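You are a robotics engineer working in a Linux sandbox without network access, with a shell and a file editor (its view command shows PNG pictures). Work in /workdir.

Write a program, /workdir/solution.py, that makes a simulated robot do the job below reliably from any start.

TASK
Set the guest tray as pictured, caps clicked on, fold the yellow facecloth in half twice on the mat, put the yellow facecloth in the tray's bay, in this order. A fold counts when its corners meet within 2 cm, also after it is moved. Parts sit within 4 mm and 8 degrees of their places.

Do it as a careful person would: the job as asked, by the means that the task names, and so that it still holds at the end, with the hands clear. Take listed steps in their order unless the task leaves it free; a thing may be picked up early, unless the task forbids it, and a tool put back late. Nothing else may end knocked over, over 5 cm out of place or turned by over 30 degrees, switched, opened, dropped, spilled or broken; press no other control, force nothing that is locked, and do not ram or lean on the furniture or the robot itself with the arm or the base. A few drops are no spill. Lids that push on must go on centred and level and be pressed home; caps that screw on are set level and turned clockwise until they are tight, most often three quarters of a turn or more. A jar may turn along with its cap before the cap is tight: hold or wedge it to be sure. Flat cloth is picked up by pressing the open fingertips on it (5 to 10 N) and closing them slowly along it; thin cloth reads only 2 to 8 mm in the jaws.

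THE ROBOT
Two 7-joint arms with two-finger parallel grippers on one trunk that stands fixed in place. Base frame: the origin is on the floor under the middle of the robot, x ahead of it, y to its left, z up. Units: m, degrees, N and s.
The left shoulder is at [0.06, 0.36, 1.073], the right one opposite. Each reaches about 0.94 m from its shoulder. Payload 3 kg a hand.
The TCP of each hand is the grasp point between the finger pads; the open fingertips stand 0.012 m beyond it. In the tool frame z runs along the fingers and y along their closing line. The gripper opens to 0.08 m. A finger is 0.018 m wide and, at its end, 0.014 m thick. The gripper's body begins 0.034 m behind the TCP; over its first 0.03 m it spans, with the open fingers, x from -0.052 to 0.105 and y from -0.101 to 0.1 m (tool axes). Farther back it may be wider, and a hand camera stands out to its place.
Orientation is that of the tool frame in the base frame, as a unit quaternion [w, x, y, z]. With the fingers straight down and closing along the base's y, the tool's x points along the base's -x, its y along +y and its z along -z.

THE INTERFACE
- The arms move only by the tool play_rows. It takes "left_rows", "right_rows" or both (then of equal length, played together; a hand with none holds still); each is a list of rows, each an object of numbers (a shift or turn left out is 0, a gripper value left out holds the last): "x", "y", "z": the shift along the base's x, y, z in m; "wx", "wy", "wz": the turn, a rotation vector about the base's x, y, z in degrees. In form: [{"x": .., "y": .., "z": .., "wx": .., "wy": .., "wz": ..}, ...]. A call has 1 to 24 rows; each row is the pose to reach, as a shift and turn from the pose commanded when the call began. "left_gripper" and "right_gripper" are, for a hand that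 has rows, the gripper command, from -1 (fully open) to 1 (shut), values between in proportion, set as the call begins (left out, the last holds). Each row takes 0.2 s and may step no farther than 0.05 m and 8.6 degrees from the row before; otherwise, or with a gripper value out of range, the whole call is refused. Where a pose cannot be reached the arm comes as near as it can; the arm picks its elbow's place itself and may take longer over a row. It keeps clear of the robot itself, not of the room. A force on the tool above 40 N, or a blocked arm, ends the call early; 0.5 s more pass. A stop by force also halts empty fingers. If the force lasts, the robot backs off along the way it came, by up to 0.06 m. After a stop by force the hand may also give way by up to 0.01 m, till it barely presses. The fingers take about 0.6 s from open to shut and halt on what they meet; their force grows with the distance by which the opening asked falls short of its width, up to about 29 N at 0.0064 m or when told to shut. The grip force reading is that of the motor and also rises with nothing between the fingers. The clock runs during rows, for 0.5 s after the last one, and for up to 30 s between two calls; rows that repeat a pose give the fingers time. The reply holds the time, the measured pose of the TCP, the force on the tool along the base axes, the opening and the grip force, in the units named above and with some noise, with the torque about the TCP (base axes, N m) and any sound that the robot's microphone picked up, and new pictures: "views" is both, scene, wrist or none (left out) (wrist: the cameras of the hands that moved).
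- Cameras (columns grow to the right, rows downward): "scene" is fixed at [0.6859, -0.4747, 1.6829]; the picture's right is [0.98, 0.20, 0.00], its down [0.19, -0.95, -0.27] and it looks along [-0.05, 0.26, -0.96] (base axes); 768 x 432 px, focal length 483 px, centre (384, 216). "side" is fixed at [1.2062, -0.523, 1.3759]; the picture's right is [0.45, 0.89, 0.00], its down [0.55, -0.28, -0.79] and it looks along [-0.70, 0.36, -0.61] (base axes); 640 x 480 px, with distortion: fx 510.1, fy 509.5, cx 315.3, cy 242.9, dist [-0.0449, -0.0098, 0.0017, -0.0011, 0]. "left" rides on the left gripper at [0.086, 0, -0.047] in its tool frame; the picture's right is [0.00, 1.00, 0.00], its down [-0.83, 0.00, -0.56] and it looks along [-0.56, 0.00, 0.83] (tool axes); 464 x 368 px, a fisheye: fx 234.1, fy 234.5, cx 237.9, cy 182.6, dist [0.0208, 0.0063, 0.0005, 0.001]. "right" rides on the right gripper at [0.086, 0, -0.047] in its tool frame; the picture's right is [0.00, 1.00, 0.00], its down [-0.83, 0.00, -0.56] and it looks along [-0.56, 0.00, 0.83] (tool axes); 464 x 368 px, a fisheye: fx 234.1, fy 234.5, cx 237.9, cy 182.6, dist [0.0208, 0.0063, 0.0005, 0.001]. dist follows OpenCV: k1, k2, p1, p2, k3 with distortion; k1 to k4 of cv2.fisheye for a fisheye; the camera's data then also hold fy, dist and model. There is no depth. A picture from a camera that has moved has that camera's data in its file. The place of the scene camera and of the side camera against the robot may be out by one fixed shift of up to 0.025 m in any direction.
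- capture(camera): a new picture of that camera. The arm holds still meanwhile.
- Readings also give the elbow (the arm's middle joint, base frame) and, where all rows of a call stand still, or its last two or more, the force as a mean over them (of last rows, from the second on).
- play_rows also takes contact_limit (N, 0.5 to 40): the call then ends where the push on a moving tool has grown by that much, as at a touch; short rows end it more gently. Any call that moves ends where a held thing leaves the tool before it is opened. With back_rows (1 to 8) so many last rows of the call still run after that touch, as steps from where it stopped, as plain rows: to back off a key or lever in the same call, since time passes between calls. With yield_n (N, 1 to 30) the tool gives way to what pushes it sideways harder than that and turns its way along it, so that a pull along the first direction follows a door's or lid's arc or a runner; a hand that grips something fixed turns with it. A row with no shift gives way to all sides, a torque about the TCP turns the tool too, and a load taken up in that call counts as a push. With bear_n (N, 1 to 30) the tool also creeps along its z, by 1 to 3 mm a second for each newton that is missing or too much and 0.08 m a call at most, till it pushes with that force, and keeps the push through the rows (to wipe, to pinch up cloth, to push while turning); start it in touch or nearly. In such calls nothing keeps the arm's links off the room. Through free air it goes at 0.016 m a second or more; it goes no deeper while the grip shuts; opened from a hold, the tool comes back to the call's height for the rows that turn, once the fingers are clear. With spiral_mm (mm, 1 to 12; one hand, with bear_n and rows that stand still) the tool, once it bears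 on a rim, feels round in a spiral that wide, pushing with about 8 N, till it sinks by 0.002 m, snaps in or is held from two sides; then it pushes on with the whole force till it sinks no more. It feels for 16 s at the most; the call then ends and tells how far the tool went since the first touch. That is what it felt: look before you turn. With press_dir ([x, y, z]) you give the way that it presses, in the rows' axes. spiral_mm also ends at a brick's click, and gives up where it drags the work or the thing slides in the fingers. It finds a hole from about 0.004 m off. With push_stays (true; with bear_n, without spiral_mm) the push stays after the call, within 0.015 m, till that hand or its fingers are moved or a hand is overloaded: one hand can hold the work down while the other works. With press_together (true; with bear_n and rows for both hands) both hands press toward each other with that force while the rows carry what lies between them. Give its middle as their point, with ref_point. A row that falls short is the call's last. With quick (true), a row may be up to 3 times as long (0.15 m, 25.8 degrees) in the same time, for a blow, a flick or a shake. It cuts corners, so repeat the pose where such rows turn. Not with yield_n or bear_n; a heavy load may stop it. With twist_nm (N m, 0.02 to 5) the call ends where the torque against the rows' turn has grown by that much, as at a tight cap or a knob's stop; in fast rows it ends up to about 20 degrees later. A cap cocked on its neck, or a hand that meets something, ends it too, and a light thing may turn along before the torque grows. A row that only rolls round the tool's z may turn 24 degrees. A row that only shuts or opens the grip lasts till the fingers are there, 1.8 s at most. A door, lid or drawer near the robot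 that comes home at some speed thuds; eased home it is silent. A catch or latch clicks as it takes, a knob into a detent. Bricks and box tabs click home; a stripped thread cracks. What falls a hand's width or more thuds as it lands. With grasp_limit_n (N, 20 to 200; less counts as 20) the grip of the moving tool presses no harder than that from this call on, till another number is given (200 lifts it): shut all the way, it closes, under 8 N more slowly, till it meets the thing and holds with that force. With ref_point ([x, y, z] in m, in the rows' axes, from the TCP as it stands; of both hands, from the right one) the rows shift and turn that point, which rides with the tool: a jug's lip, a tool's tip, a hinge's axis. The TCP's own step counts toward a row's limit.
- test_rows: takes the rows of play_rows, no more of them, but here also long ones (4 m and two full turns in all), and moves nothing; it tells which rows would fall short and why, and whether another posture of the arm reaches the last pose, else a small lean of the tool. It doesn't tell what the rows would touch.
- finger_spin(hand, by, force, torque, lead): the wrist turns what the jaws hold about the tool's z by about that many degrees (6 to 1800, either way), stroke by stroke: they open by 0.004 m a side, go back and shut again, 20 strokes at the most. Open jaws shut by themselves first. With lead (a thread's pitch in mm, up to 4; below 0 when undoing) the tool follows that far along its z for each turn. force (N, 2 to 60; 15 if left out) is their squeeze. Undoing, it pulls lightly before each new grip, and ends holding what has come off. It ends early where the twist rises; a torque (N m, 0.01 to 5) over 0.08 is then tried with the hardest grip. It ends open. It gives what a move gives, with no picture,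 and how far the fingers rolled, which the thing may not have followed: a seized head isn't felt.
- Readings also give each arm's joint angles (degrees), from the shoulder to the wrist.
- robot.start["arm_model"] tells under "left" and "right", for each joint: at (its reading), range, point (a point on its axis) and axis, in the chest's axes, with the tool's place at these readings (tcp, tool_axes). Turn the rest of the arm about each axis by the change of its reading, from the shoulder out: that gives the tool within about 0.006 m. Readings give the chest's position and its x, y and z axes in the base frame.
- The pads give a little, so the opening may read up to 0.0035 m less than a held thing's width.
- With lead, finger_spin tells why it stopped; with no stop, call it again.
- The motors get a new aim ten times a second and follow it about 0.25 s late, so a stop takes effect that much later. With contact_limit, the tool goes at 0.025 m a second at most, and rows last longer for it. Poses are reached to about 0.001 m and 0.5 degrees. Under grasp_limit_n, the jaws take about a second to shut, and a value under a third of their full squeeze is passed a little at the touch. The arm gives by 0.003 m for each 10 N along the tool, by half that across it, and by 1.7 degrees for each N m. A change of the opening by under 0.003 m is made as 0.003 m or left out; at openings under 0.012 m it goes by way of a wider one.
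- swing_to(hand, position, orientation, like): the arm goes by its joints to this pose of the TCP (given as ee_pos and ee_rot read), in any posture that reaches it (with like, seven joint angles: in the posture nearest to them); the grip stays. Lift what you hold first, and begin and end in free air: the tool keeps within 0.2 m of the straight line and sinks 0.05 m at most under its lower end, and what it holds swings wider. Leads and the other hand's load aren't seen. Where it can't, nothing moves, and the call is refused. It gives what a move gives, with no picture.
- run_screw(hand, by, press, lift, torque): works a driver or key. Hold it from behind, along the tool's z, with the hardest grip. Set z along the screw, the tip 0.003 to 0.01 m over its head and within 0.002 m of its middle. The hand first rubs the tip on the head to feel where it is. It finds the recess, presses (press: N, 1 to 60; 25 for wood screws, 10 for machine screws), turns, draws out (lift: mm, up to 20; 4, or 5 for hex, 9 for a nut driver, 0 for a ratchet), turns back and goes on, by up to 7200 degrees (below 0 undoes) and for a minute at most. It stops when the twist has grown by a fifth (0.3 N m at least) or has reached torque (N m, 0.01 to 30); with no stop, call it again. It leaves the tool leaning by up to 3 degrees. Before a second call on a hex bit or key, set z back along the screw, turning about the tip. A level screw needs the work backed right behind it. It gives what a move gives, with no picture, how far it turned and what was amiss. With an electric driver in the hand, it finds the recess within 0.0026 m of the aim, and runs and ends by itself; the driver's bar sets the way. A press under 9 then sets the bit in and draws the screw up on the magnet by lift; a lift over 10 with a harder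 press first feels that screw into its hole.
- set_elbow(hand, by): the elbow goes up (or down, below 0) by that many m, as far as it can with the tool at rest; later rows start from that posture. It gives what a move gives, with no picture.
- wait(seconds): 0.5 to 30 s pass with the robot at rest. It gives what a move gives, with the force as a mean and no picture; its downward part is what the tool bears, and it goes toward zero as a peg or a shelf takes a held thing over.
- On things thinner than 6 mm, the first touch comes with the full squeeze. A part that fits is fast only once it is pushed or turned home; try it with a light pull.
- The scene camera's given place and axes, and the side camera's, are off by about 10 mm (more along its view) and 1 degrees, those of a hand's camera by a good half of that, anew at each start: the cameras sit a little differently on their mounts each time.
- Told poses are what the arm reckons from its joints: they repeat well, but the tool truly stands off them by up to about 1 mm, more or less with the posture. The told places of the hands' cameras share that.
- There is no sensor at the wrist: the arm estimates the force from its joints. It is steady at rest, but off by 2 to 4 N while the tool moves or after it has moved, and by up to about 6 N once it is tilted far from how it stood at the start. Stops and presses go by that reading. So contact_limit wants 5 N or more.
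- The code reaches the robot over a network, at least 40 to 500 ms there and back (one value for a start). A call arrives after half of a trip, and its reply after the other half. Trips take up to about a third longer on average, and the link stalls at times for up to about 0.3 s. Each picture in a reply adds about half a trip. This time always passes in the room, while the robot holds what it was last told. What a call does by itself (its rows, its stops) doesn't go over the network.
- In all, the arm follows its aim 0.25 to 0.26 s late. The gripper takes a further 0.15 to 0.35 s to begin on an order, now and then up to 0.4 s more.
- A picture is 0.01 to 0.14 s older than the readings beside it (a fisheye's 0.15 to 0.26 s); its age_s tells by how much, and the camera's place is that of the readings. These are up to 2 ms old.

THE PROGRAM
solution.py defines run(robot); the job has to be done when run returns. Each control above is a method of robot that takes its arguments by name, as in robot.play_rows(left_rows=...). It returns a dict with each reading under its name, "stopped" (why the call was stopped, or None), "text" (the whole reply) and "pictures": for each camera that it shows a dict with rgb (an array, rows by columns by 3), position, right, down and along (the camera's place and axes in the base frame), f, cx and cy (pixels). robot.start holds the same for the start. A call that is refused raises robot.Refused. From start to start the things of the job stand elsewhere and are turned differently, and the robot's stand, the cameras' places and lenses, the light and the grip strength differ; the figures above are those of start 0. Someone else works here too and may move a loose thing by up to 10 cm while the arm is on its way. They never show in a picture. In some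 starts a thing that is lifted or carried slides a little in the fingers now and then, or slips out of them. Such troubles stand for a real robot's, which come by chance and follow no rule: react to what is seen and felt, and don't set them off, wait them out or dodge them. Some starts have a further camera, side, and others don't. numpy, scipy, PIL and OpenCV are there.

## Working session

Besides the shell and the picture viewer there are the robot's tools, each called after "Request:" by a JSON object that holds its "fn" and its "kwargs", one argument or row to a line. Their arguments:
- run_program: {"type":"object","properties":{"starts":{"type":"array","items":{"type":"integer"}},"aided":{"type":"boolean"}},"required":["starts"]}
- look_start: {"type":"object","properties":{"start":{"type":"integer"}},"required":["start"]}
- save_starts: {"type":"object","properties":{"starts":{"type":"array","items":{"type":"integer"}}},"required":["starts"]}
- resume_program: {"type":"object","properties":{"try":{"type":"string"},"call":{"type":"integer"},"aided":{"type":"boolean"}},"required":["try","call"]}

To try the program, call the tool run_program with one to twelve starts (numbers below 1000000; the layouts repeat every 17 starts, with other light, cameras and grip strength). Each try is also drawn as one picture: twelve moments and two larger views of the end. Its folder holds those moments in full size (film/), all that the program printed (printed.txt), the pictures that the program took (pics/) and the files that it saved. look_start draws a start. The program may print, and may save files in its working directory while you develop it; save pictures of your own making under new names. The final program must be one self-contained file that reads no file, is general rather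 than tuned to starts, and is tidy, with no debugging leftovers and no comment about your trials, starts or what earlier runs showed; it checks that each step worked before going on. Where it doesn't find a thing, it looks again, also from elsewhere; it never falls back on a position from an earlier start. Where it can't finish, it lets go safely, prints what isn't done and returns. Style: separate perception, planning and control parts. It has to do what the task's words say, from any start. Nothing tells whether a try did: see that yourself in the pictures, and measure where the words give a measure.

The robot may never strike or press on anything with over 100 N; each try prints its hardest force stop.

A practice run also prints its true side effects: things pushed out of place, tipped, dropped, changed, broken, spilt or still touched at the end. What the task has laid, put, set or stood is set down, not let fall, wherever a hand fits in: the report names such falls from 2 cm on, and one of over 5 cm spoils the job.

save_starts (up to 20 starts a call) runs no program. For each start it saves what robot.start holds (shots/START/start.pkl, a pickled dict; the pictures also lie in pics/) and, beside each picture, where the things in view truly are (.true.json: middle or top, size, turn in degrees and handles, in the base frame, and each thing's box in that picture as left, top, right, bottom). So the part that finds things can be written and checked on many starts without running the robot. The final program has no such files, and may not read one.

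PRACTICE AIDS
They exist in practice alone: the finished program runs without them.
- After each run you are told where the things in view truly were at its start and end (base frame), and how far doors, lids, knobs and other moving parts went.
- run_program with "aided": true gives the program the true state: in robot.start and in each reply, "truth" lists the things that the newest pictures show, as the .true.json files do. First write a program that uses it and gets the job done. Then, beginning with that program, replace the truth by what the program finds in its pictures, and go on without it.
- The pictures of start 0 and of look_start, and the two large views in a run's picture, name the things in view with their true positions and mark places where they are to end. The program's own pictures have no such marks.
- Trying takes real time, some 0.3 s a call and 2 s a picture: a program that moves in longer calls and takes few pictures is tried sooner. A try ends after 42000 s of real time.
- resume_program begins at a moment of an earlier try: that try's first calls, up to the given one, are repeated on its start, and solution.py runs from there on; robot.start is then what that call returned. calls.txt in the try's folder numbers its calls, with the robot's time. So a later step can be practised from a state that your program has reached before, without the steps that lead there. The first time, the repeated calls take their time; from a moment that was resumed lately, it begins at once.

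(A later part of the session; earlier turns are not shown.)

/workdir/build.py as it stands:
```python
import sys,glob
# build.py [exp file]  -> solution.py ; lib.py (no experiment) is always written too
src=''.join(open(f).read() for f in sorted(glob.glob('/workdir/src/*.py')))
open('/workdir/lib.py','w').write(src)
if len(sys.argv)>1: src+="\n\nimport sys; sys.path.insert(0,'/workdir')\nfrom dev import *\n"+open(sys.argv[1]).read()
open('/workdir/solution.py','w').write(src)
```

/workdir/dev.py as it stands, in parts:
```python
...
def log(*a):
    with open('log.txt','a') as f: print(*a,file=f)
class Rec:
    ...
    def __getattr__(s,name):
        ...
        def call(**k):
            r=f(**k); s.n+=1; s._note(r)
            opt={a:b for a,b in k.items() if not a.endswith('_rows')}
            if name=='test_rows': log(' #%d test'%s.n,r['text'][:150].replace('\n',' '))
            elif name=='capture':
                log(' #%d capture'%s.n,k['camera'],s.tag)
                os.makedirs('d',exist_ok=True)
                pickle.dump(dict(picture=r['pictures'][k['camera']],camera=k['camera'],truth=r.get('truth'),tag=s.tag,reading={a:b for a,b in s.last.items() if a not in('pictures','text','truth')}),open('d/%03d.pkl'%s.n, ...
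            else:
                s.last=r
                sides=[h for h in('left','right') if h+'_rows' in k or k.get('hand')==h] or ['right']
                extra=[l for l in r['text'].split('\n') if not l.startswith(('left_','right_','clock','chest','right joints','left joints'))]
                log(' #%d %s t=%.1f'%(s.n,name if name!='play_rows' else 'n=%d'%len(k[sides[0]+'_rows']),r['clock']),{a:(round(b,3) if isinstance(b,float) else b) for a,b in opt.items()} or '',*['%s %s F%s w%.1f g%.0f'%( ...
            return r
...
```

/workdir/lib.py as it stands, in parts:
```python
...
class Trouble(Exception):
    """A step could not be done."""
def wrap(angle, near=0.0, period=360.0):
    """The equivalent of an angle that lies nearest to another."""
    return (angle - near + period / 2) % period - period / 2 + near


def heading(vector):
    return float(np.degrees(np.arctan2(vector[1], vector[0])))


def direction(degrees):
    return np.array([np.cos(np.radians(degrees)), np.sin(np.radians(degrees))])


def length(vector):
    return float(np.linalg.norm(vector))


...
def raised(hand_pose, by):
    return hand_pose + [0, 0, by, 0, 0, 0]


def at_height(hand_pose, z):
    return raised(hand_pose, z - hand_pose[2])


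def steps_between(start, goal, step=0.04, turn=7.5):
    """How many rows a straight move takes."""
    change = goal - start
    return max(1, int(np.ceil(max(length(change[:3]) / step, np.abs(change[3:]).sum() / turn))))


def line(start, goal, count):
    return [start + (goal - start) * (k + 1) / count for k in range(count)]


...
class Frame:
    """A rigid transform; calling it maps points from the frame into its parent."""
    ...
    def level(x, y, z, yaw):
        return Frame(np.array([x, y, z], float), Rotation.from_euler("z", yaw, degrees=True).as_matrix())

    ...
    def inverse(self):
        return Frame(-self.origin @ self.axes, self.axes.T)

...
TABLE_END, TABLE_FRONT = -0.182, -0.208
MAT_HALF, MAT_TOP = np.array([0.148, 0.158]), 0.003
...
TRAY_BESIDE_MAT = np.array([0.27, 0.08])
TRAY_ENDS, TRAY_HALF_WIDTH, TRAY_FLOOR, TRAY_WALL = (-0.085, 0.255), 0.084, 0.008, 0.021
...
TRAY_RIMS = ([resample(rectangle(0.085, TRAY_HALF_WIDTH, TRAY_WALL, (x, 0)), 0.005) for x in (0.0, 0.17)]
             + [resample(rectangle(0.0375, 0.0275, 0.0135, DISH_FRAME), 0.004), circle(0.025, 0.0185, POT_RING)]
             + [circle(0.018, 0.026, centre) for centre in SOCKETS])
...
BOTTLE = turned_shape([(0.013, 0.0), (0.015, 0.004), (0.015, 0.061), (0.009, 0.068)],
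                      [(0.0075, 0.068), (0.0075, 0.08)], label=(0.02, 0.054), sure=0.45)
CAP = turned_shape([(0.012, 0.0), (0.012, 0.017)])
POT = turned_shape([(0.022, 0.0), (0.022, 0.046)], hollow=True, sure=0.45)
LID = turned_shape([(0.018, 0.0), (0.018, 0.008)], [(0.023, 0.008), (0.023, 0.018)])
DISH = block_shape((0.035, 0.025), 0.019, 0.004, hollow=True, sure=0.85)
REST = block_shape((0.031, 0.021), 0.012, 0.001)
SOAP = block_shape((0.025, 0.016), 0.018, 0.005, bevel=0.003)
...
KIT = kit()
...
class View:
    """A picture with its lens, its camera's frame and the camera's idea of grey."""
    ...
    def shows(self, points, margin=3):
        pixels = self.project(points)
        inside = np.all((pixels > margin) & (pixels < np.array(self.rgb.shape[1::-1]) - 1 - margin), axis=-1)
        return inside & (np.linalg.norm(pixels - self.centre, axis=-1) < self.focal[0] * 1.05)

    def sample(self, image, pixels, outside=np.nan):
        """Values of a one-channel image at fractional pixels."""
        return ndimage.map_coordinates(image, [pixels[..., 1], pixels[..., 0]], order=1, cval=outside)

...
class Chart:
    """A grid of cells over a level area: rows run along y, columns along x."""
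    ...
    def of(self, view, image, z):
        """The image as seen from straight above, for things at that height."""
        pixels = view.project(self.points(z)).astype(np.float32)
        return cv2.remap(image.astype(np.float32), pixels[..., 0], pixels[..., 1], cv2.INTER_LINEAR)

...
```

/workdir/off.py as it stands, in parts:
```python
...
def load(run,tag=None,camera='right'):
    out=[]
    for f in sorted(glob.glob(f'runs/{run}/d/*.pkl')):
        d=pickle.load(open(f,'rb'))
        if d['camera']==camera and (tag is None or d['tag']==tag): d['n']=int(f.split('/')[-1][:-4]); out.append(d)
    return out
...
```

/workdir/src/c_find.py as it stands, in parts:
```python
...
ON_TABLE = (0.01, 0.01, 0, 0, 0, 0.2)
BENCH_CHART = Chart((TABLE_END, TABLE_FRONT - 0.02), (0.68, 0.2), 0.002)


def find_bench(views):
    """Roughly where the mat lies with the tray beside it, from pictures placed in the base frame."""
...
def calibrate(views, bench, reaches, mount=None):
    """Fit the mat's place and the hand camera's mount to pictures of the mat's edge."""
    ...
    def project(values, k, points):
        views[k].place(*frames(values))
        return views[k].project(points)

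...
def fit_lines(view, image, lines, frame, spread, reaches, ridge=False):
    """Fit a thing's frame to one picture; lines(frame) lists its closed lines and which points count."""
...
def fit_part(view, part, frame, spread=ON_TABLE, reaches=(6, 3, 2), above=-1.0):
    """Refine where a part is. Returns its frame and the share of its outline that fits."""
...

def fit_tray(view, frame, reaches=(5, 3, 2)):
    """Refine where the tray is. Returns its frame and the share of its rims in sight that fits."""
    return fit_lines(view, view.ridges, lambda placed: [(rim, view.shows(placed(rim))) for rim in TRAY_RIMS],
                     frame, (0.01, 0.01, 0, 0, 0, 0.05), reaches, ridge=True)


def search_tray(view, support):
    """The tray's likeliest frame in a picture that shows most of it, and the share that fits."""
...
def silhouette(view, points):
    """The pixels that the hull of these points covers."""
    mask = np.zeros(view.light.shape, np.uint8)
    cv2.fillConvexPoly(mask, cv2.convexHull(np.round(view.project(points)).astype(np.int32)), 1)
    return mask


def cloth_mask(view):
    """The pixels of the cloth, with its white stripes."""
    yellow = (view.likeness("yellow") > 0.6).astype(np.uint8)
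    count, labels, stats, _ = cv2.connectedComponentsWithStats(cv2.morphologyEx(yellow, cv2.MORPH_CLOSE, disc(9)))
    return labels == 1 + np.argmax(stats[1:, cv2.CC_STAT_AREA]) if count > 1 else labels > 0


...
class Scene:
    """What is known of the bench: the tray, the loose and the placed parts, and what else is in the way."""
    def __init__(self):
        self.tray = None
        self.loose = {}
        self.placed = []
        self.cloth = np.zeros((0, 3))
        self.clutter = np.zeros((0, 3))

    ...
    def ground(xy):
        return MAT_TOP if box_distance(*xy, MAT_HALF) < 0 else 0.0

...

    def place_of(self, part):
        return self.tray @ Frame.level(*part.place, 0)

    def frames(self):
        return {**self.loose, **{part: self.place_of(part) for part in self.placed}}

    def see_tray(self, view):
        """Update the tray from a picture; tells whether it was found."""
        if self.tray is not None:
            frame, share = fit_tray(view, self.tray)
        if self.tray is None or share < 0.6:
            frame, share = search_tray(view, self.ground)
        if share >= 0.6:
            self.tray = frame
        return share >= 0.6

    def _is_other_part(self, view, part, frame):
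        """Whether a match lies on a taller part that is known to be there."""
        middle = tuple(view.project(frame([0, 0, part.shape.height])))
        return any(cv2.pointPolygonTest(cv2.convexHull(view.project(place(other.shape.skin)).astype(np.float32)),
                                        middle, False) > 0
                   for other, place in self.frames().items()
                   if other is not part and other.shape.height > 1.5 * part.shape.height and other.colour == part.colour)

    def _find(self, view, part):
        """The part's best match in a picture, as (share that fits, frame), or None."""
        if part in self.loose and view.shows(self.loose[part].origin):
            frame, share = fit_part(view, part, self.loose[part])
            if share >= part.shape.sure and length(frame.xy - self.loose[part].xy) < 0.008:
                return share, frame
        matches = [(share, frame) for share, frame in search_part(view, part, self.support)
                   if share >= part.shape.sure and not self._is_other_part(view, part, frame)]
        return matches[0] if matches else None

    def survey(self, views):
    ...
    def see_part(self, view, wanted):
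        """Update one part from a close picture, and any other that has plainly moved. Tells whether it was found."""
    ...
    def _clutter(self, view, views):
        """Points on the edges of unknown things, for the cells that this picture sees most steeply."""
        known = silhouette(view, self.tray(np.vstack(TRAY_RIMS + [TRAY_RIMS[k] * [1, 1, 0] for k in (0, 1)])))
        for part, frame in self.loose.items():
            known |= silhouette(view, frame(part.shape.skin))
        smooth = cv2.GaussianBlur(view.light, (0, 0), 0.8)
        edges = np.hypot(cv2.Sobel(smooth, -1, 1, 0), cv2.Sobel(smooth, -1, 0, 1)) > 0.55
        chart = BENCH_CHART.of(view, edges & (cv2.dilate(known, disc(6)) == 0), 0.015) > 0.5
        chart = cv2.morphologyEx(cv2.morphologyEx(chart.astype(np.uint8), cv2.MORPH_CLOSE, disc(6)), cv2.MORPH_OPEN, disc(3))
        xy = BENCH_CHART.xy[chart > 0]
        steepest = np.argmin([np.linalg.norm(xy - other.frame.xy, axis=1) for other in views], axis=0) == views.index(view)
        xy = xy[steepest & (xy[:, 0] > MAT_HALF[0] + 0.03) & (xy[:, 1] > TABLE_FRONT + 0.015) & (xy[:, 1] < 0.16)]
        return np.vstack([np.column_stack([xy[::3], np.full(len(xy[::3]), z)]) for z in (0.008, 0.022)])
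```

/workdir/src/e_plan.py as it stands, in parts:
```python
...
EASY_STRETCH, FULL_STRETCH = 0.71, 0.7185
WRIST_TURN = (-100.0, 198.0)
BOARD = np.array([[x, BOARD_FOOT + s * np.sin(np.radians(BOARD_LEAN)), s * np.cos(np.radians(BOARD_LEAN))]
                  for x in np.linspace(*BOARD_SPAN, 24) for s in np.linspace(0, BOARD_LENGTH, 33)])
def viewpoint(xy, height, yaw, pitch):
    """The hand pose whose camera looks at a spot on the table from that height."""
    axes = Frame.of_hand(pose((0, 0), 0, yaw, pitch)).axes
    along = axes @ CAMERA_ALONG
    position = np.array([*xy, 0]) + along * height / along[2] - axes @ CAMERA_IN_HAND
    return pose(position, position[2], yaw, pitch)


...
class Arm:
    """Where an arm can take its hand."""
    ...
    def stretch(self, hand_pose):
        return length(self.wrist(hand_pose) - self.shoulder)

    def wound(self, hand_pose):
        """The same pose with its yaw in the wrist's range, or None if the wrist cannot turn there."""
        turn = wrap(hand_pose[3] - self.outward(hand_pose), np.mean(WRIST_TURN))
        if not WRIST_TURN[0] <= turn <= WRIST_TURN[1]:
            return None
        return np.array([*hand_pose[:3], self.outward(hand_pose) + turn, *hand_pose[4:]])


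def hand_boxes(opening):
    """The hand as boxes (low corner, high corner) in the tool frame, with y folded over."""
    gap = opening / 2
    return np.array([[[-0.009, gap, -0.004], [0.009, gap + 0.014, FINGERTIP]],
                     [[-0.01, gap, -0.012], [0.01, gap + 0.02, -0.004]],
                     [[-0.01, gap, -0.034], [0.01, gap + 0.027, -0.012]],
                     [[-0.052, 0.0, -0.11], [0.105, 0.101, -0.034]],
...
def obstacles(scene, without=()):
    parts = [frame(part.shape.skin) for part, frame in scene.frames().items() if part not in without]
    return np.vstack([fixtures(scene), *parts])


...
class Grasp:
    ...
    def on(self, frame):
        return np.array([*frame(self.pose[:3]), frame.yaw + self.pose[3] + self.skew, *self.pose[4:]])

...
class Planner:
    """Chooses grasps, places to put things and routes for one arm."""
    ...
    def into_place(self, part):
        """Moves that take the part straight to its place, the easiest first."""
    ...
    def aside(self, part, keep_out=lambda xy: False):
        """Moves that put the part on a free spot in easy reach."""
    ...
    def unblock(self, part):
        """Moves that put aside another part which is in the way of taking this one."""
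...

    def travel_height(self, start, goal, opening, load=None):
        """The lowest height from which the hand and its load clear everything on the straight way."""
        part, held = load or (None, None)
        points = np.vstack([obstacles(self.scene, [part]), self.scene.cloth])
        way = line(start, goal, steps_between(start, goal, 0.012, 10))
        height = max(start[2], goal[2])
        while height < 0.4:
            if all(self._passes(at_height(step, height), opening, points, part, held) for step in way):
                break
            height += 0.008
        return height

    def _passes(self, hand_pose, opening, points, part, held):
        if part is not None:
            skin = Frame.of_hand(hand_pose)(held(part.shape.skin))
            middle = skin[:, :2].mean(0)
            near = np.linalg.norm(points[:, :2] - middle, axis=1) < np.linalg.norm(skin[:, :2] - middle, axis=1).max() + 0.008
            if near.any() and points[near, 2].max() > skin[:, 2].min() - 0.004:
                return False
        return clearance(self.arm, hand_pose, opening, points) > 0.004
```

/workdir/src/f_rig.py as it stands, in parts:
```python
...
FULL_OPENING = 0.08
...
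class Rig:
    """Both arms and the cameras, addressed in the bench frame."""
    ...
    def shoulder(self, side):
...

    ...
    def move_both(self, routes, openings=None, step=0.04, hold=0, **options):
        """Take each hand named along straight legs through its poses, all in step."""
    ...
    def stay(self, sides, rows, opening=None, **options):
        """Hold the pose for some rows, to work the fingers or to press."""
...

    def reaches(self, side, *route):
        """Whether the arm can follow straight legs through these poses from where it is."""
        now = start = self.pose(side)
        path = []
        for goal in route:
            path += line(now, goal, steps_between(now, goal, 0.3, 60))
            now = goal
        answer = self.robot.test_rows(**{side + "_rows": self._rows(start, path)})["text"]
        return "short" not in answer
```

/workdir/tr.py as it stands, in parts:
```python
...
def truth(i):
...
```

View /workdir/v/a.png

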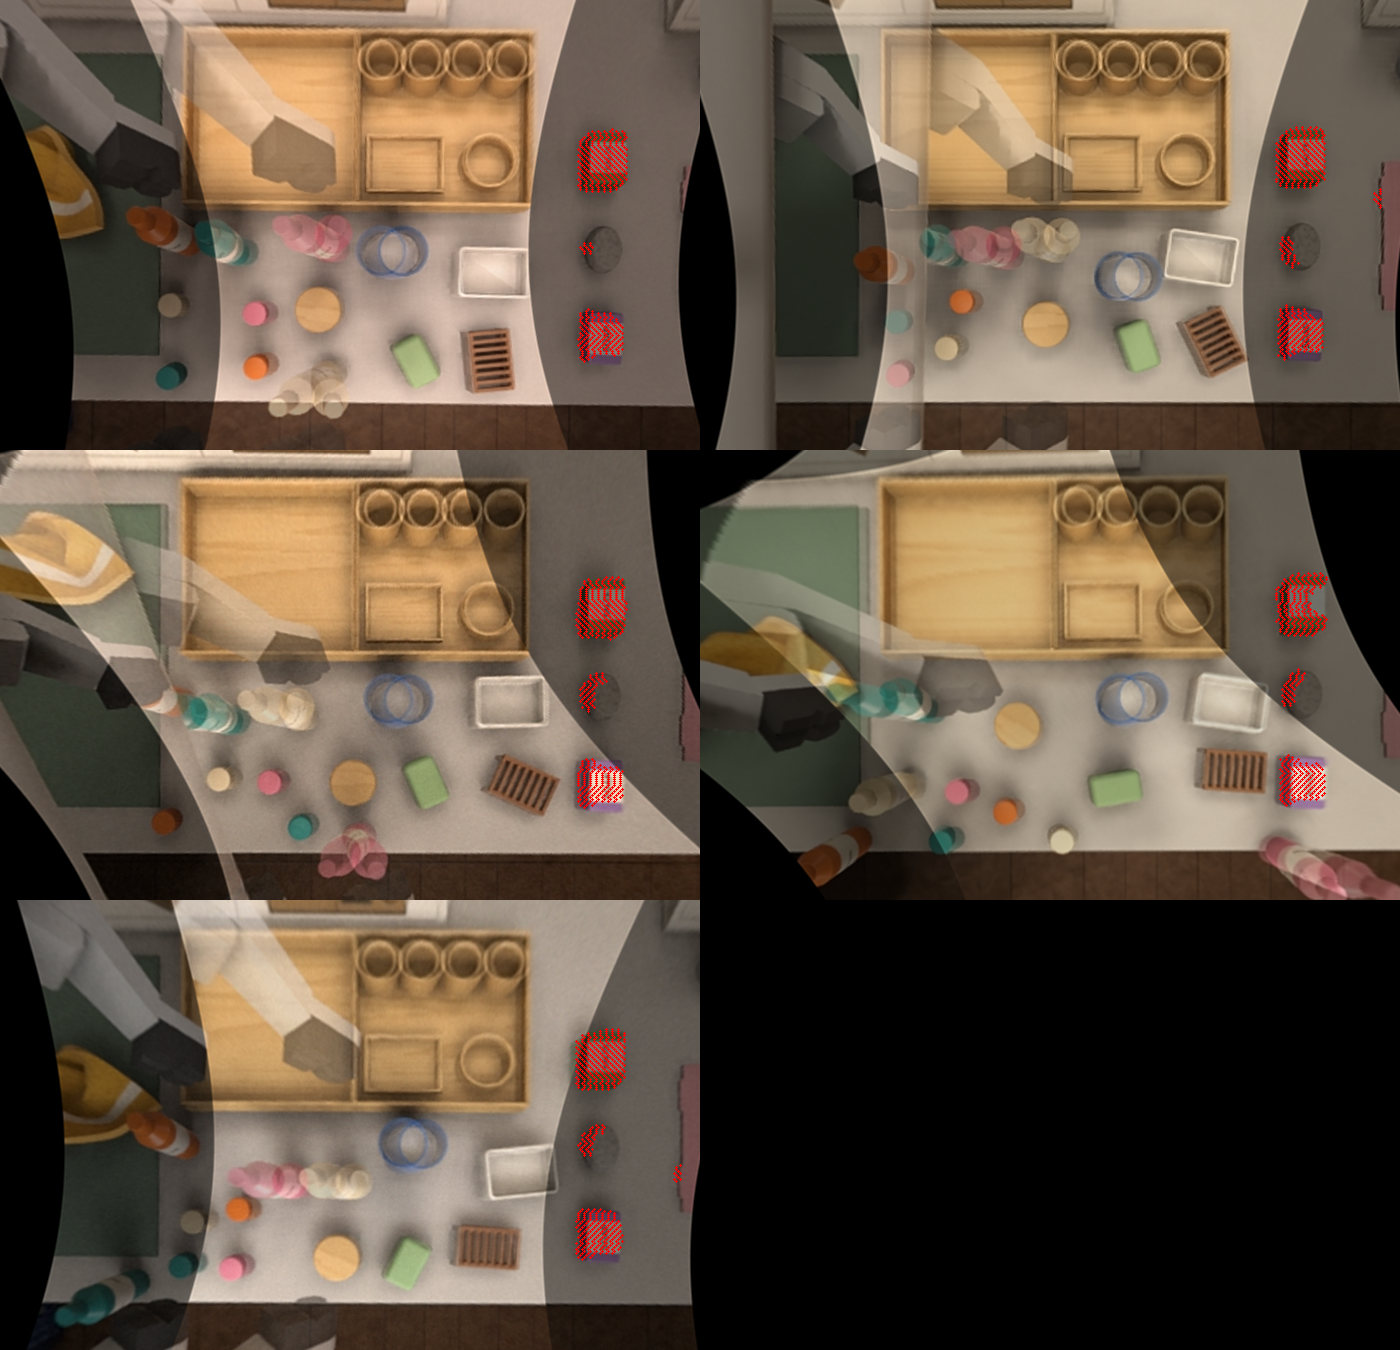

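```bash
cd /workdir && python - <<'E'
s=open('src/c_find.py').read()
s=s.replace("cv2.Sobel(smooth, -1, 0, 1)) > 0.55","cv2.Sobel(smooth, -1, 0, 1)) > 0.42")
s=s.replace("        self.placed = []\n","        self.placed = {}\n")
s=s.replace('''    def place_of(self, part):
        return self.tray @ Frame.level(*part.place, 0)

    def frames(self):
        return {**self.loose, **{part: self.place_of(part) for part in self.placed}}

    def see_tray(self, view):
        """Update the tray from a picture; tells whether it was found."""
        if self.tray is not None:
            frame, share = fit_tray(view, self.tray)
        if self.tray is None or share < 0.6:
            frame, share = search_tray(view, self.ground)
        if share >= 0.6:
            self.tray = frame
        return share >= 0.6
''','''    def place_of(self, part):
        """Where a part belongs: in its holder, or squarely on the part that bears it."""
        if part.base in self.placed:
            return self.tray @ self.placed[part.base] @ Frame.level(0, 0, part.place[2] - part.base.place[2], 0)
        return self.tray @ Frame.level(*part.place, 0)

    def frames(self):
        return {**self.loose, **{part: self.tray @ frame for part, frame in self.placed.items()}}

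    def expect_tray(self, xy, yaw):
        self.tray = Frame.level(*xy, self.ground(xy + np.mean(TRAY_ENDS) * direction(yaw)), yaw)

    def see_tray(self, view, search=True):
        """Update the tray from a picture; tells whether it was found."""
        hidden = np.zeros(view.light.shape, np.uint8)
        for part, frame in self.frames().items():
            hidden |= silhouette(view, frame(part.shape.skin)) * (part in self.placed)
        frame, share = fit_tray(view, self.tray, hidden) if self.tray else (None, 0.0)
        if share < 0.55 and search:
            frame, share = search_tray(view, self.ground)
        if share >= (0.55 if search else 0.4):
            self.expect_tray(frame.xy, frame.yaw)
        return share >= (0.55 if search else 0.4)

    def see_placed(self, view, part, limit):
        """Update a part that should stand within that distance of its place; tells whether it does."""
        place = self.place_of(part)
        frame, share = fit_part(view, part, place, above=SHOWS_ABOVE[part.shape])
        error = place.inverse() @ frame
        there = share >= SHARE_IN_PLACE[part.shape] and length(error.xy) < limit and abs(error.yaw) < 6
        if there:
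            self.placed[part] = self.tray.inverse() @ frame
        return there
''')
s=s.replace('''def fit_tray(view, frame, reaches=(5, 3, 2)):
    """Refine where the tray is. Returns its frame and the share of its rims in sight that fits."""
    return fit_lines(view, view.ridges, lambda placed: [(rim, view.shows(placed(rim))) for rim in TRAY_RIMS],
                     frame, (0.01, 0.01, 0, 0, 0, 0.05), reaches, ridge=True)
''','''def fit_tray(view, frame, hidden=None):
    """Refine where the tray is. Returns its frame and the share of its rims in sight that fits."""
    def in_sight(points):
        return view.shows(points) & (hidden is None or view.sample(hidden, view.project(points), 1) == 0)

    return fit_lines(view, view.ridges, lambda placed: [(rim, in_sight(placed(rim))) for rim in TRAY_RIMS],
                     frame, (0.01, 0.01, 0, 0, 0, 0.05), (5, 3, 2), ridge=True)
''')
s=s.replace('''BENCH_CHART = Chart(''','''IN_JAWS = (0.001, 0.001, 0.005, 0.1, 0.1, 0.02)
SHOWS_ABOVE = {BOTTLE: 0.05, CAP: 0.004, POT: 0.015, LID: 0.007, DISH: 0.0, REST: 0.011, SOAP: 0.004}
SHARE_IN_PLACE = {BOTTLE: 0.5, CAP: 0.5, POT: 0.4, LID: 0.3, DISH: 0.6, REST: 0.4, SOAP: 0.5}
BENCH_CHART = Chart(''')
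s=s.replace('''    def _is_other_part(''','''    def see_cloth(self, view):
        """Update the area that the cloth covers; tells whether it was found."""
        xy = MAT_CHART.xy[MAT_CHART.of(view, cloth_mask(view), 0.015) > 0.5]
        self.cloth = np.column_stack([xy, np.full(len(xy), 0.05)])
        return len(xy) * MAT_CHART.cell ** 2 > 0.008

    def _is_other_part(''')
s=s.replace('''(0.68, 0.2), 0.002)
''','''(0.68, 0.2), 0.002)
MAT_CHART = Chart((-0.28, -0.28), (0.4, 0.24), 0.006)
''')
open('src/c_find.py','w').write(s)

s=open('src/e_plan.py').read()
s=s.replace('''        return np.array([*hand_pose[:3], self.outward(hand_pose) + turn, *hand_pose[4:]])
''','''        return np.array([*hand_pose[:3], self.outward(hand_pose) + turn, *hand_pose[4:]])

    def within_reach(self, hand_pose):
        """The pose, drawn in toward the shoulder if the arm is too short for it."""
        inward = pose(-0.005 * direction(self.outward(hand_pose)), 0, 0)
        while self.stretch(hand_pose) > FULL_STRETCH:
            hand_pose = hand_pose + inward
        return hand_pose
''')
old=s[s.index("    def travel_height("):s.index("    def _passes(")]
s=s.replace(old,'''    def route(self, start, goal, opening, load=None):
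        """A way up, across and down, no higher than the hand and its load (part, frame in the tool) need."""
        part, held = load or (None, None)
        points = np.vstack([obstacles(self.scene, [part]), self.scene.cloth])
        for height in np.arange(max(start[2], goal[2]), 0.5, 0.008):
            first, last = at_height(start, height), at_height(goal, height)
            way = [self.arm.within_reach(step) for step in line(first, last, steps_between(first, last))]
            closely = [step for a, b in zip([first] + way, way) for step in line(a, b, 3)]
            if all(self._passes(step, opening, points, part, held) for step in closely):
                break
        return [first] * bool(height > start[2]) + way + [goal] * bool(height > goal[2])

''')
s+='''
    def parking(self, cloth):
        """Where to take a heap with that footprint, and where to leave it clear of the tray's lane."""
        middle = cloth.mean(0)
        yaw = wrap(heading(np.linalg.svd(cloth - middle, full_matrices=False)[2][0]), 0, 180)
        local = Frame.level(*middle, 0, yaw).local(np.column_stack([cloth, 0 * cloth[:, 0]]))
        waist = np.array([0, np.median(local[np.abs(local[:, 0]) < 0.02, 1]), 0])
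        parts = np.array([frame.xy for frame in self.scene.loose.values()] + [[1.0, 0.0]])

        def cost(goal):
            xy = goal(local - waist)[:, :2]
            crowding = max(0.05 - np.linalg.norm(xy[:, None] - parts, axis=2).min(), 0)
            return (3 * max(xy[:, 1].max() - LANE_EDGE + 0.02, 0) + 3 * crowding + max(TABLE_FRONT - xy[:, 1].min(), 0)
                    + max(TABLE_END - xy[:, 0].min(), 0) + 0.1 * length(goal.xy - [-0.02, -0.1]))

        goals = [Frame.level(x, y, 0, turn) for x in np.arange(-0.08, 0.01, 0.01) for y in np.arange(-0.14, -0.07, 0.01)
                 for turn in range(-20, 21, 5)]
        return Frame.level(*middle, 0, yaw) @ Frame.level(*waist, 0), min(goals, key=cost)
'''
s=s.replace("BOARD = np.array(","LANE_EDGE = -0.018\nBOARD = np.array(")
open('src/e_plan.py','w').write(s)

s=open('src/f_rig.py').read()
s=s.replace('''    def reaches(self''','''    def grip(self, sides, opening=0.0, **options):
        """Work the fingers and wait until they have come to rest."""
        self.stay(sides, 5, opening, **options)
        for _ in range(3):
            before = [self.width(side) for side in sides]
            if all(abs(width - opening) < 0.002 and opening for width in before):
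                break
            self.stay(sides, 1, **options)
            if np.allclose([self.width(side) for side in sides], before, atol=0.0005):
                break

    def heard(self, sound):
        return sound in self.reading["text"]

    def reaches(self''')
open('src/f_rig.py','w').write(s)
E
cat > src/g_worker.py <<'E'


# ======================================================================================
# Control: getting about the bench
# ======================================================================================

HAND = "right"
LEFT_REST = np.array([0.32, 0.4, 1.1])


def find_mat(rig):
    """Set the rig's bench frame roughly, from the cameras that overlook the table."""
    cameras = ["scene"]
    for retreat in (0.0, 0.1, 0.1):
        if retreat:
            rig.move_both({side: [rig.pose(side) + [-retreat / 2, outward * retreat, retreat, 0, 0, 0]]
                           for side, outward in (("left", 1), ("right", -1))})
            cameras = list(rig.robot.start["pictures"])
        if bench := find_bench([rig.look(camera) for camera in cameras]):
            rig.bench = bench
            return
    raise Trouble("the mat and the tray were not found")


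def rest_left_arm(rig):
    now = rig.pose("left")
    rest = rig.bench.local(LEFT_REST)
    rest = pose(rest, rest[2], heading(rest - rig.shoulder("left")))
    rig.move("left", at_height(now, max(now[2], 0.25)), rest)


def calibrate_hand_camera(rig):
    """Look at the mat from all sides, to learn its exact place and how the camera sits on the hand."""
    rig.move(HAND, at_height(rig.pose(HAND), max(rig.pose(HAND)[2], 0.24)))
    views = []
    for _ in range(3):
        out = heading(-rig.shoulder(HAND))
        corner = MAT_HALF * [1, -1]
        for hand_pose in [viewpoint((0, 0), 0.27, out - 60, -30), *(pose(corner, 0.125, out + turn) for turn in (-60, 30, 120)),
                          viewpoint((0, 0), 0.25, out + 170, -30), viewpoint((0, 0), 0.28, out + 60, -25)]:
            height = max(hand_pose[2], rig.pose(HAND)[2])
            rig.move(HAND, at_height(rig.pose(HAND), height), at_height(hand_pose, height), hand_pose, opening=FULL_OPENING, hold=1)
            views.append(rig.look(HAND))
        rig.greys[HAND] = np.median([view.grey for view in views], axis=0)
        for view in views:
            view.grey = rig.greys[HAND]
        rig.bench, rig.mounts[HAND], share = calibrate(views, rig.bench, (45, 30, 20, 12, 6, 3, 2, 2), rig.mounts.get(HAND))
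        NOTE("calibrated", share)
        if share > 0.45:
            return
    raise Trouble("the mat's edge was not seen clearly enough to measure by")


class Worker:
    """The right arm at the bench: it travels over what stands there, and looks."""

    def __init__(self, rig):
        self.rig, self.scene = rig, Scene()
        self.arm = Arm(rig.shoulder(HAND))
        self.planner = Planner(self.scene, self.arm)

    @property
    def pose(self):
        return self.rig.pose(HAND)

    def go(self, goal, opening=None, load=None):
        """Travel to a pose in free air. Returns why it stopped, or None."""
        wound = self.arm.wound(goal)
        goal = goal if wound is None else wound
        route = self.planner.route(self.pose, goal, max(opening or 0, self.rig.width(HAND)), load)
        return self.rig.move(HAND, *route, opening=opening, hold=1)

    def rise(self, by):
        return self.rig.move(HAND, raised(self.pose, by), step=0.025, hold=1)

    def lower(self, target, limit=8):
        """Go straight down to a pose, or until something is touched. Returns the height left."""
        target = np.array([*target[:3], wrap(target[3], self.pose[3]), *target[4:]])
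        if length((target - self.pose)[:2]) > 0.0005 or np.abs(target - self.pose)[3:].max() > 0.7:
            self.rig.move(HAND, at_height(target, self.pose[2]), step=0.02)
        self.rig.move(HAND, target, step=0.02, contact_limit=limit)
        return self.pose[2] - target[2]

    def look(self):
        return self.rig.look(HAND)

    def look_down(self, xy, height, turn=170, pitch=-34):
        """A picture of a spot, with the hand turned by that much from the way the arm reaches."""
        hand_pose = self.arm.within_reach(viewpoint(xy, height, self.arm.outward(np.array(xy)) + turn, pitch))
        if self.scene.tray is None:
            self.rig.move(HAND, hand_pose, hold=1)
        else:
            self.go(hand_pose, FULL_OPENING)
        return self.look()

    def survey(self, turn=170, y=-0.1):
        """Look over the whole bench for the tray and the parts."""
        views = [self.look_down((x, y), 0.27, turn, -34 if turn > 90 else -15) for x in (0.04, 0.18, 0.32, 0.46)]
        expected = self.scene.tray.xy if self.scene.tray else TRAY_BESIDE_MAT
        if any(self.scene.see_tray(view) for view in sorted(views, key=lambda view: abs(view.frame.xy[0] - expected[0] - 0.085))):
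            self.scene.survey(views)
            return True
        return False

    def find(self, parts):
        """Survey the bench until the tray and these parts are seen, from other sides if need be."""
        for turn, y in ((170, -0.1), (10, -0.06), (110, -0.02)):
            if self.survey(turn, y) and all(part in self.scene.loose for part in parts):
                return True
        return False

    def find_tray(self):
        for turn, height in ((60, 0.26), (150, 0.3), (-20, 0.3)):
            middle = self.scene.tray([np.mean(TRAY_ENDS), -0.04, 0])[:2]
            if self.scene.see_tray(self.look_down(middle, height, wrap(turn - self.arm.outward(middle), 50), -20)):
                return
        raise Trouble("the tray was not found")

    def find_cloth(self):
        for xy, height, turn in (((0, -0.03), 0.34, 60), ((0.08, -0.03), 0.4, 0), ((0.25, -0.05), 0.36, 150)):
            if self.scene.see_cloth(self.look_down(xy, height, turn, -28)):
                return
        raise Trouble("the cloth was not found")
E
cat > src/h_tray.py <<'E'


# ======================================================================================
# The job: setting the tray
# ======================================================================================

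TRAY_ON_MAT = Frame.level(-0.088, 0.078, MAT_TOP, 0)
HOVER = 0.08
ENTRY = {BOTTLE: 0.018, CAP: 0.014, POT: 0.0105, LID: 0.008, DISH: 0.0055, REST: 0.016, SOAP: 0.004}
HOME_PRESS = 28


class TraySetter:
    """Slides the tray onto the mat, where all its places are in reach, fills it and slides it back."""

    def __init__(self, worker):
        self.worker, self.rig, self.scene, self.planner = worker, worker.rig, worker.scene, worker.planner
        self.home = None

    def fetch_tray(self):
        if not self.worker.find(KIT) and self.scene.tray is None:
            raise Trouble("the tray was not found")
        self.park_cloth()
        self.worker.find_tray()
        self.home = self.scene.tray
        self.slide_tray(TRAY_ON_MAT, 0.012)

    def return_tray(self):
        if self.home is not None:
            self.worker.find_tray()
            self.slide_tray(self.home, 0.004)

    def park_cloth(self):
        """Move the heap of cloth to the front of the mat, out of the tray's way."""
        for attempt in range(5):
            self.worker.find_cloth()
            cloth = self.scene.cloth[:, :2]
            in_lane = cloth[cloth[:, 1] > LANE_EDGE]
            NOTE("cloth", len(cloth), len(in_lane), cloth.min(0), cloth.max(0))
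            if len(in_lane) < 3:
                return
            if attempt == 0 or len(in_lane) > len(cloth) / 4:
                self.shift_cloth(*self.planner.parking(cloth))
            else:
                tip = in_lane[np.argmax(in_lane[:, 1])]
                spot = cloth[np.linalg.norm(cloth - tip, axis=1) < 0.045].mean(0)
                self.shift_cloth(Frame.level(*spot, 0, 0), Frame.level(spot[0], spot[1] + LANE_EDGE - tip[1] - 0.04, 0, 0))
        raise Trouble("the cloth could not be cleared out of the tray's way")

    def shift_cloth(self, start, goal):
        self.worker.go(pose(start.xy, 0.09, start.yaw), FULL_OPENING)
        self.worker.lower(pose(start.xy, 0.018, start.yaw), 14)
        self.rig.grip([HAND], 0.006)
        yaw = self.worker.pose[3] + wrap(goal.yaw - start.yaw)
        self.rig.move(HAND, at_height(self.worker.pose, 0.06), pose(goal.xy, 0.06, yaw), step=0.025)
        self.worker.lower(pose(goal.xy, 0.024, yaw))
        self.rig.grip([HAND], 0.07)
        self.worker.rise(0.08)

    def slide_tray(self, goal, tolerance):
        """Draw the tray by its near wall, lifted over the mat's edge, while its far end slides."""
        for _ in range(5):
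            error = goal.inverse() @ self.scene.tray
            NOTE("tray error", error.xy, error.yaw)
            if length(error.xy) < tolerance and abs(error.yaw) < 250 * tolerance:
                return
            start, end = (pose(frame([TRAY_ENDS[0], 0, 0]), frame.origin[2] + 0.0205, frame.yaw + 90) for frame in (self.scene.tray, goal))
            self.worker.go(raised(start, 0.04), 0.03)
            if self.worker.lower(start, 10) < 0.003:
                self.rig.grip([HAND])
                if self.rig.width(HAND) > 0.002:
                    lift = [0, 0, 0.016, 0, 0, 2.7]
                    self.rig.move(HAND, start + lift, step=0.008) or self.rig.move(HAND, end + lift, step=0.016, hold=1)
                    self.rig.move(HAND, pose(self.worker.pose, end[2], self.worker.pose[3]), step=0.006, contact_limit=14)
                    self.scene.expect_tray(self.worker.pose[:2] - TRAY_ENDS[0] * direction(goal.yaw), goal.yaw)
                self.rig.grip([HAND], 0.03)
            self.worker.rise(0.06)
            self.worker.find_tray()
        raise Trouble("the tray could not be slid")

    def set_part(self, part):
        """Bring one part to its place, by way of a free spot if it cannot be held fit for that where it stands."""
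        for _ in range(12):
            if part not in self.scene.loose and not self.worker.find([part]):
                raise Trouble(f"the {part.name} was not found")
            moves = self.planner.into_place(part) or self.planner.aside(part) or self.planner.unblock(part)
            if not moves:
                raise Trouble(f"the {part.name} cannot be reached")
            move = moves[0]
            NOTE("move", move.part.name, move.final, move.grasp.pose, move.grasp.opening, move.goal.xy)
            if (held := self.take(move)) is None:
                continue
            if not move.final:
                self.set_aside(move, held)
            elif self.insert(move, held):
                return
        raise Trouble(f"the {part.name} would not go into its place")

    def take(self, move):
        """Have a close look at a part and grip it. Returns its frame in the tool, or None."""
        part, grasp = move.part, move.grasp
        expected = self.scene.loose[part]
        self.worker.go(raised(grasp.on(expected), HOVER), grasp.opening)
        if not self.scene.see_part(self.worker.look(), part):
            del self.scene.loose[part]
            return None
        CHECK("seen", part, self.scene.loose[part])
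        change = expected.inverse() @ self.scene.loose[part]
        if length(change.xy) > 0.008 or (not part.shape.is_round and abs(change.yaw) > 6):
            return None
        target = grasp.on(expected @ Frame.level(*change.origin, 0 if part.shape.is_round else change.yaw))
        if self.worker.lower(target, 10) < 0.002:
            self.rig.grip([HAND])
            if -0.0045 < self.rig.width(HAND) - grasp.width < 0.003 and self.rig.width(HAND) > 0.0008:
                off = self.rig.frame(HAND).local(target[:3]) * [1, 0, 1]
                return Frame(off, np.eye(3)) @ grasp.held()
            self.rig.grip([HAND], grasp.opening)
        self.worker.rise(HOVER)
        return None

    def hand_for(self, frame, held):
        return (frame @ held.inverse()).hand_pose(self.worker.pose[3])

    def carry(self, move, held, height):
        """Bring the part over its goal. Tells whether it is still in the hand."""
        width = self.rig.width(HAND)
        stopped = self.worker.rise(0.012) or self.worker.go(raised(self.hand_for(move.goal, held), height), load=(move.part, held))
        del self.scene.loose[move.part]
        return not stopped and abs(self.rig.width(HAND) - width) < 0.003 and self.rig.width(HAND) > 0.0008

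    def let_go(self, move):
        self.rig.grip([HAND], min(move.grasp.width + 0.007, FULL_OPENING))
        self.worker.rise(0.06)

    def set_aside(self, move, held):
        if self.carry(move, held, 0.015):
            self.worker.lower(raised(self.hand_for(move.goal, held), -0.002), 7)
            self.scene.loose[move.part] = move.goal
        self.let_go(move)

    def insert(self, move, held):
        """Put a held part into its place and let go. Tells whether it is seen to sit there."""
        part = move.part
        turn = self.scene.place_of(part).inverse() @ move.goal
        if not self.carry(move, held, ENTRY[part.shape] + 0.025):
            self.let_go(move)
            return False
        for _ in range(3):
            view = self.worker.look()
            NOTE("tray seen", self.scene.see_tray(view, search=False))
            CHECK("tray", None, self.scene.tray)
            if part.shape in (CAP, LID):
                NOTE("base seen", self.scene.see_placed(view, part.base, 0.005))
                CHECK("base", part.base, self.scene.frames()[part.base])
            frame, share = fit_part(view, part, self.rig.frame(HAND) @ held, IN_JAWS)
            CHECK("held", part, self.rig.frame(HAND) @ held)
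            CHECK("refit %.2f" % share, part, frame)
            target = self.hand_for(self.scene.place_of(part) @ turn, held)
            if self.seat(part, target):
                break
            self.rig.move(HAND, raised(target, ENTRY[part.shape] + 0.025), step=0.02, hold=1)
        self.let_go(move)
        view = self.worker.look()
        self.scene.see_tray(view, search=False)
        there = self.scene.see_placed(view, part, 0.0035)
        NOTE("placed", part.name, there)
        CHECK("placed", part, self.scene.frames().get(part, self.scene.place_of(part)))
        self.scene.placed.setdefault(part, self.scene.tray.inverse() @ self.scene.place_of(part))
        return True

    def seat(self, part, target):
        """Lower a held part into its holder, feeling for the way in if it meets the rim. Tells whether it went in."""
        self.rig.move(HAND, raised(target, ENTRY[part.shape] + 0.005), step=0.02, hold=1)
        gap = self.worker.lower(raised(target, -0.002), 7) - 0.002
        NOTE("gap", gap)
        if gap > 0.7 * ENTRY[part.shape]:
            self.rig.stay([HAND], 3, bear_n=9, spiral_mm=5)
            gap = self.worker.pose[2] - target[2]
            NOTE("gap after spiral", gap)
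        if gap > 0.7 * ENTRY[part.shape]:
            return False
        if part.shape in (CAP, LID):
            self.rig.stay([HAND], 10, bear_n=HOME_PRESS)
            NOTE("gap after press", self.worker.pose[2] - target[2])
        return True
E
cat > exp/tray1.py <<'E'
def run(robot):
    R=Rec(robot); rig=Rig(R); HOOK(R,rig)
    find_mat(rig); rest_left_arm(rig); calibrate_hand_camera(rig)
    w=Worker(rig); t=TraySetter(w)
    try:
        t.fetch_tray()
        for p in KIT: t.set_part(p)
    except Trouble as e: log('TROUBLE',e); print(e)
    t.return_tray()
E
cat >> dev.py <<'E'

G={}
def HOOK(R,rig): G['R']=R; G['rig']=rig
def fmt(a):
    if isinstance(a,np.ndarray): return np.array2string(a,precision=4,suppress_small=True,max_line_width=300)
    if isinstance(a,(float,np.floating)): return '%.4f'%a
    return str(a)
def NOTE(*a):
    log('>',*map(fmt,a))
    if 'R' in G: G['R'].tag=' '.join(map(fmt,a[:2]))
TN={'teal bottle':'shampoo bottle','pink bottle':'lotion bottle','cream bottle':'shower gel bottle','orange bottle':'bath oil bottle','soap':'guest soap'}
def CHECK(what,part,frame):
    R=G['R']; b=G['rig'].bench
    if not R.truth: log('>',what,part.name if part else '',fmt(frame.origin)); return
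    if part is None:
        t=R.truth["tray's bay"]; e=frame([0,0,.008])-b.local(t['top'])
    else:
        c=frame([0,0,part.shape.height/2])
        t=min(R.caps,key=lambda x:np.linalg.norm(b.local(x['centre'])-c)) if part.name.endswith('cap') else R.truth[TN.get(part.name,part.name)]
        e=c-b.local(t['centre'])
    log('> CHECK',what,part.name if part else '','err mm',np.round(e*1000,1),'yaw %.1f'%((frame.yaw+b.yaw-t['yaw']+90)%180-90),'tilt est %.1f true'%np.degrees(np.arccos(min(1,frame.axes[2,2]))),t.get('tilt'))
E
python - <<'E'
s=open('/workdir/dev.py').read()
s=s.replace("reading={a:b","bench=G.get('rig') and (G['rig'].bench.origin,G['rig'].bench.axes),mounts=G.get('rig') and {a:(m.origin,m.axes) for a,m in G['rig'].mounts.items()},greys=G.get('rig') and dict(G['rig'].greys),reading={a:b")
open('/workdir/dev.py','w').write(s)
s=open('/workdir/off.py').read()
s+='''
def view_of(d):
    m=d['mounts'].get(d['camera']); return View(d['picture'],Frame(*d['bench']),m and Frame(*m),d['greys'].get(d['camera']))
def cap(run,n):
    d=pickle.load(open(glob.glob(f'/workdir/runs/{run}/d/{n:03d}.pkl')[0],'rb')); d['n']=n; return d
lib.NOTE=lambda *a:None
'''
open('/workdir/off.py','w').write(s)
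E
python build.py exp/tray1.py && python -c "import solution"
```

```text
(no output)
```

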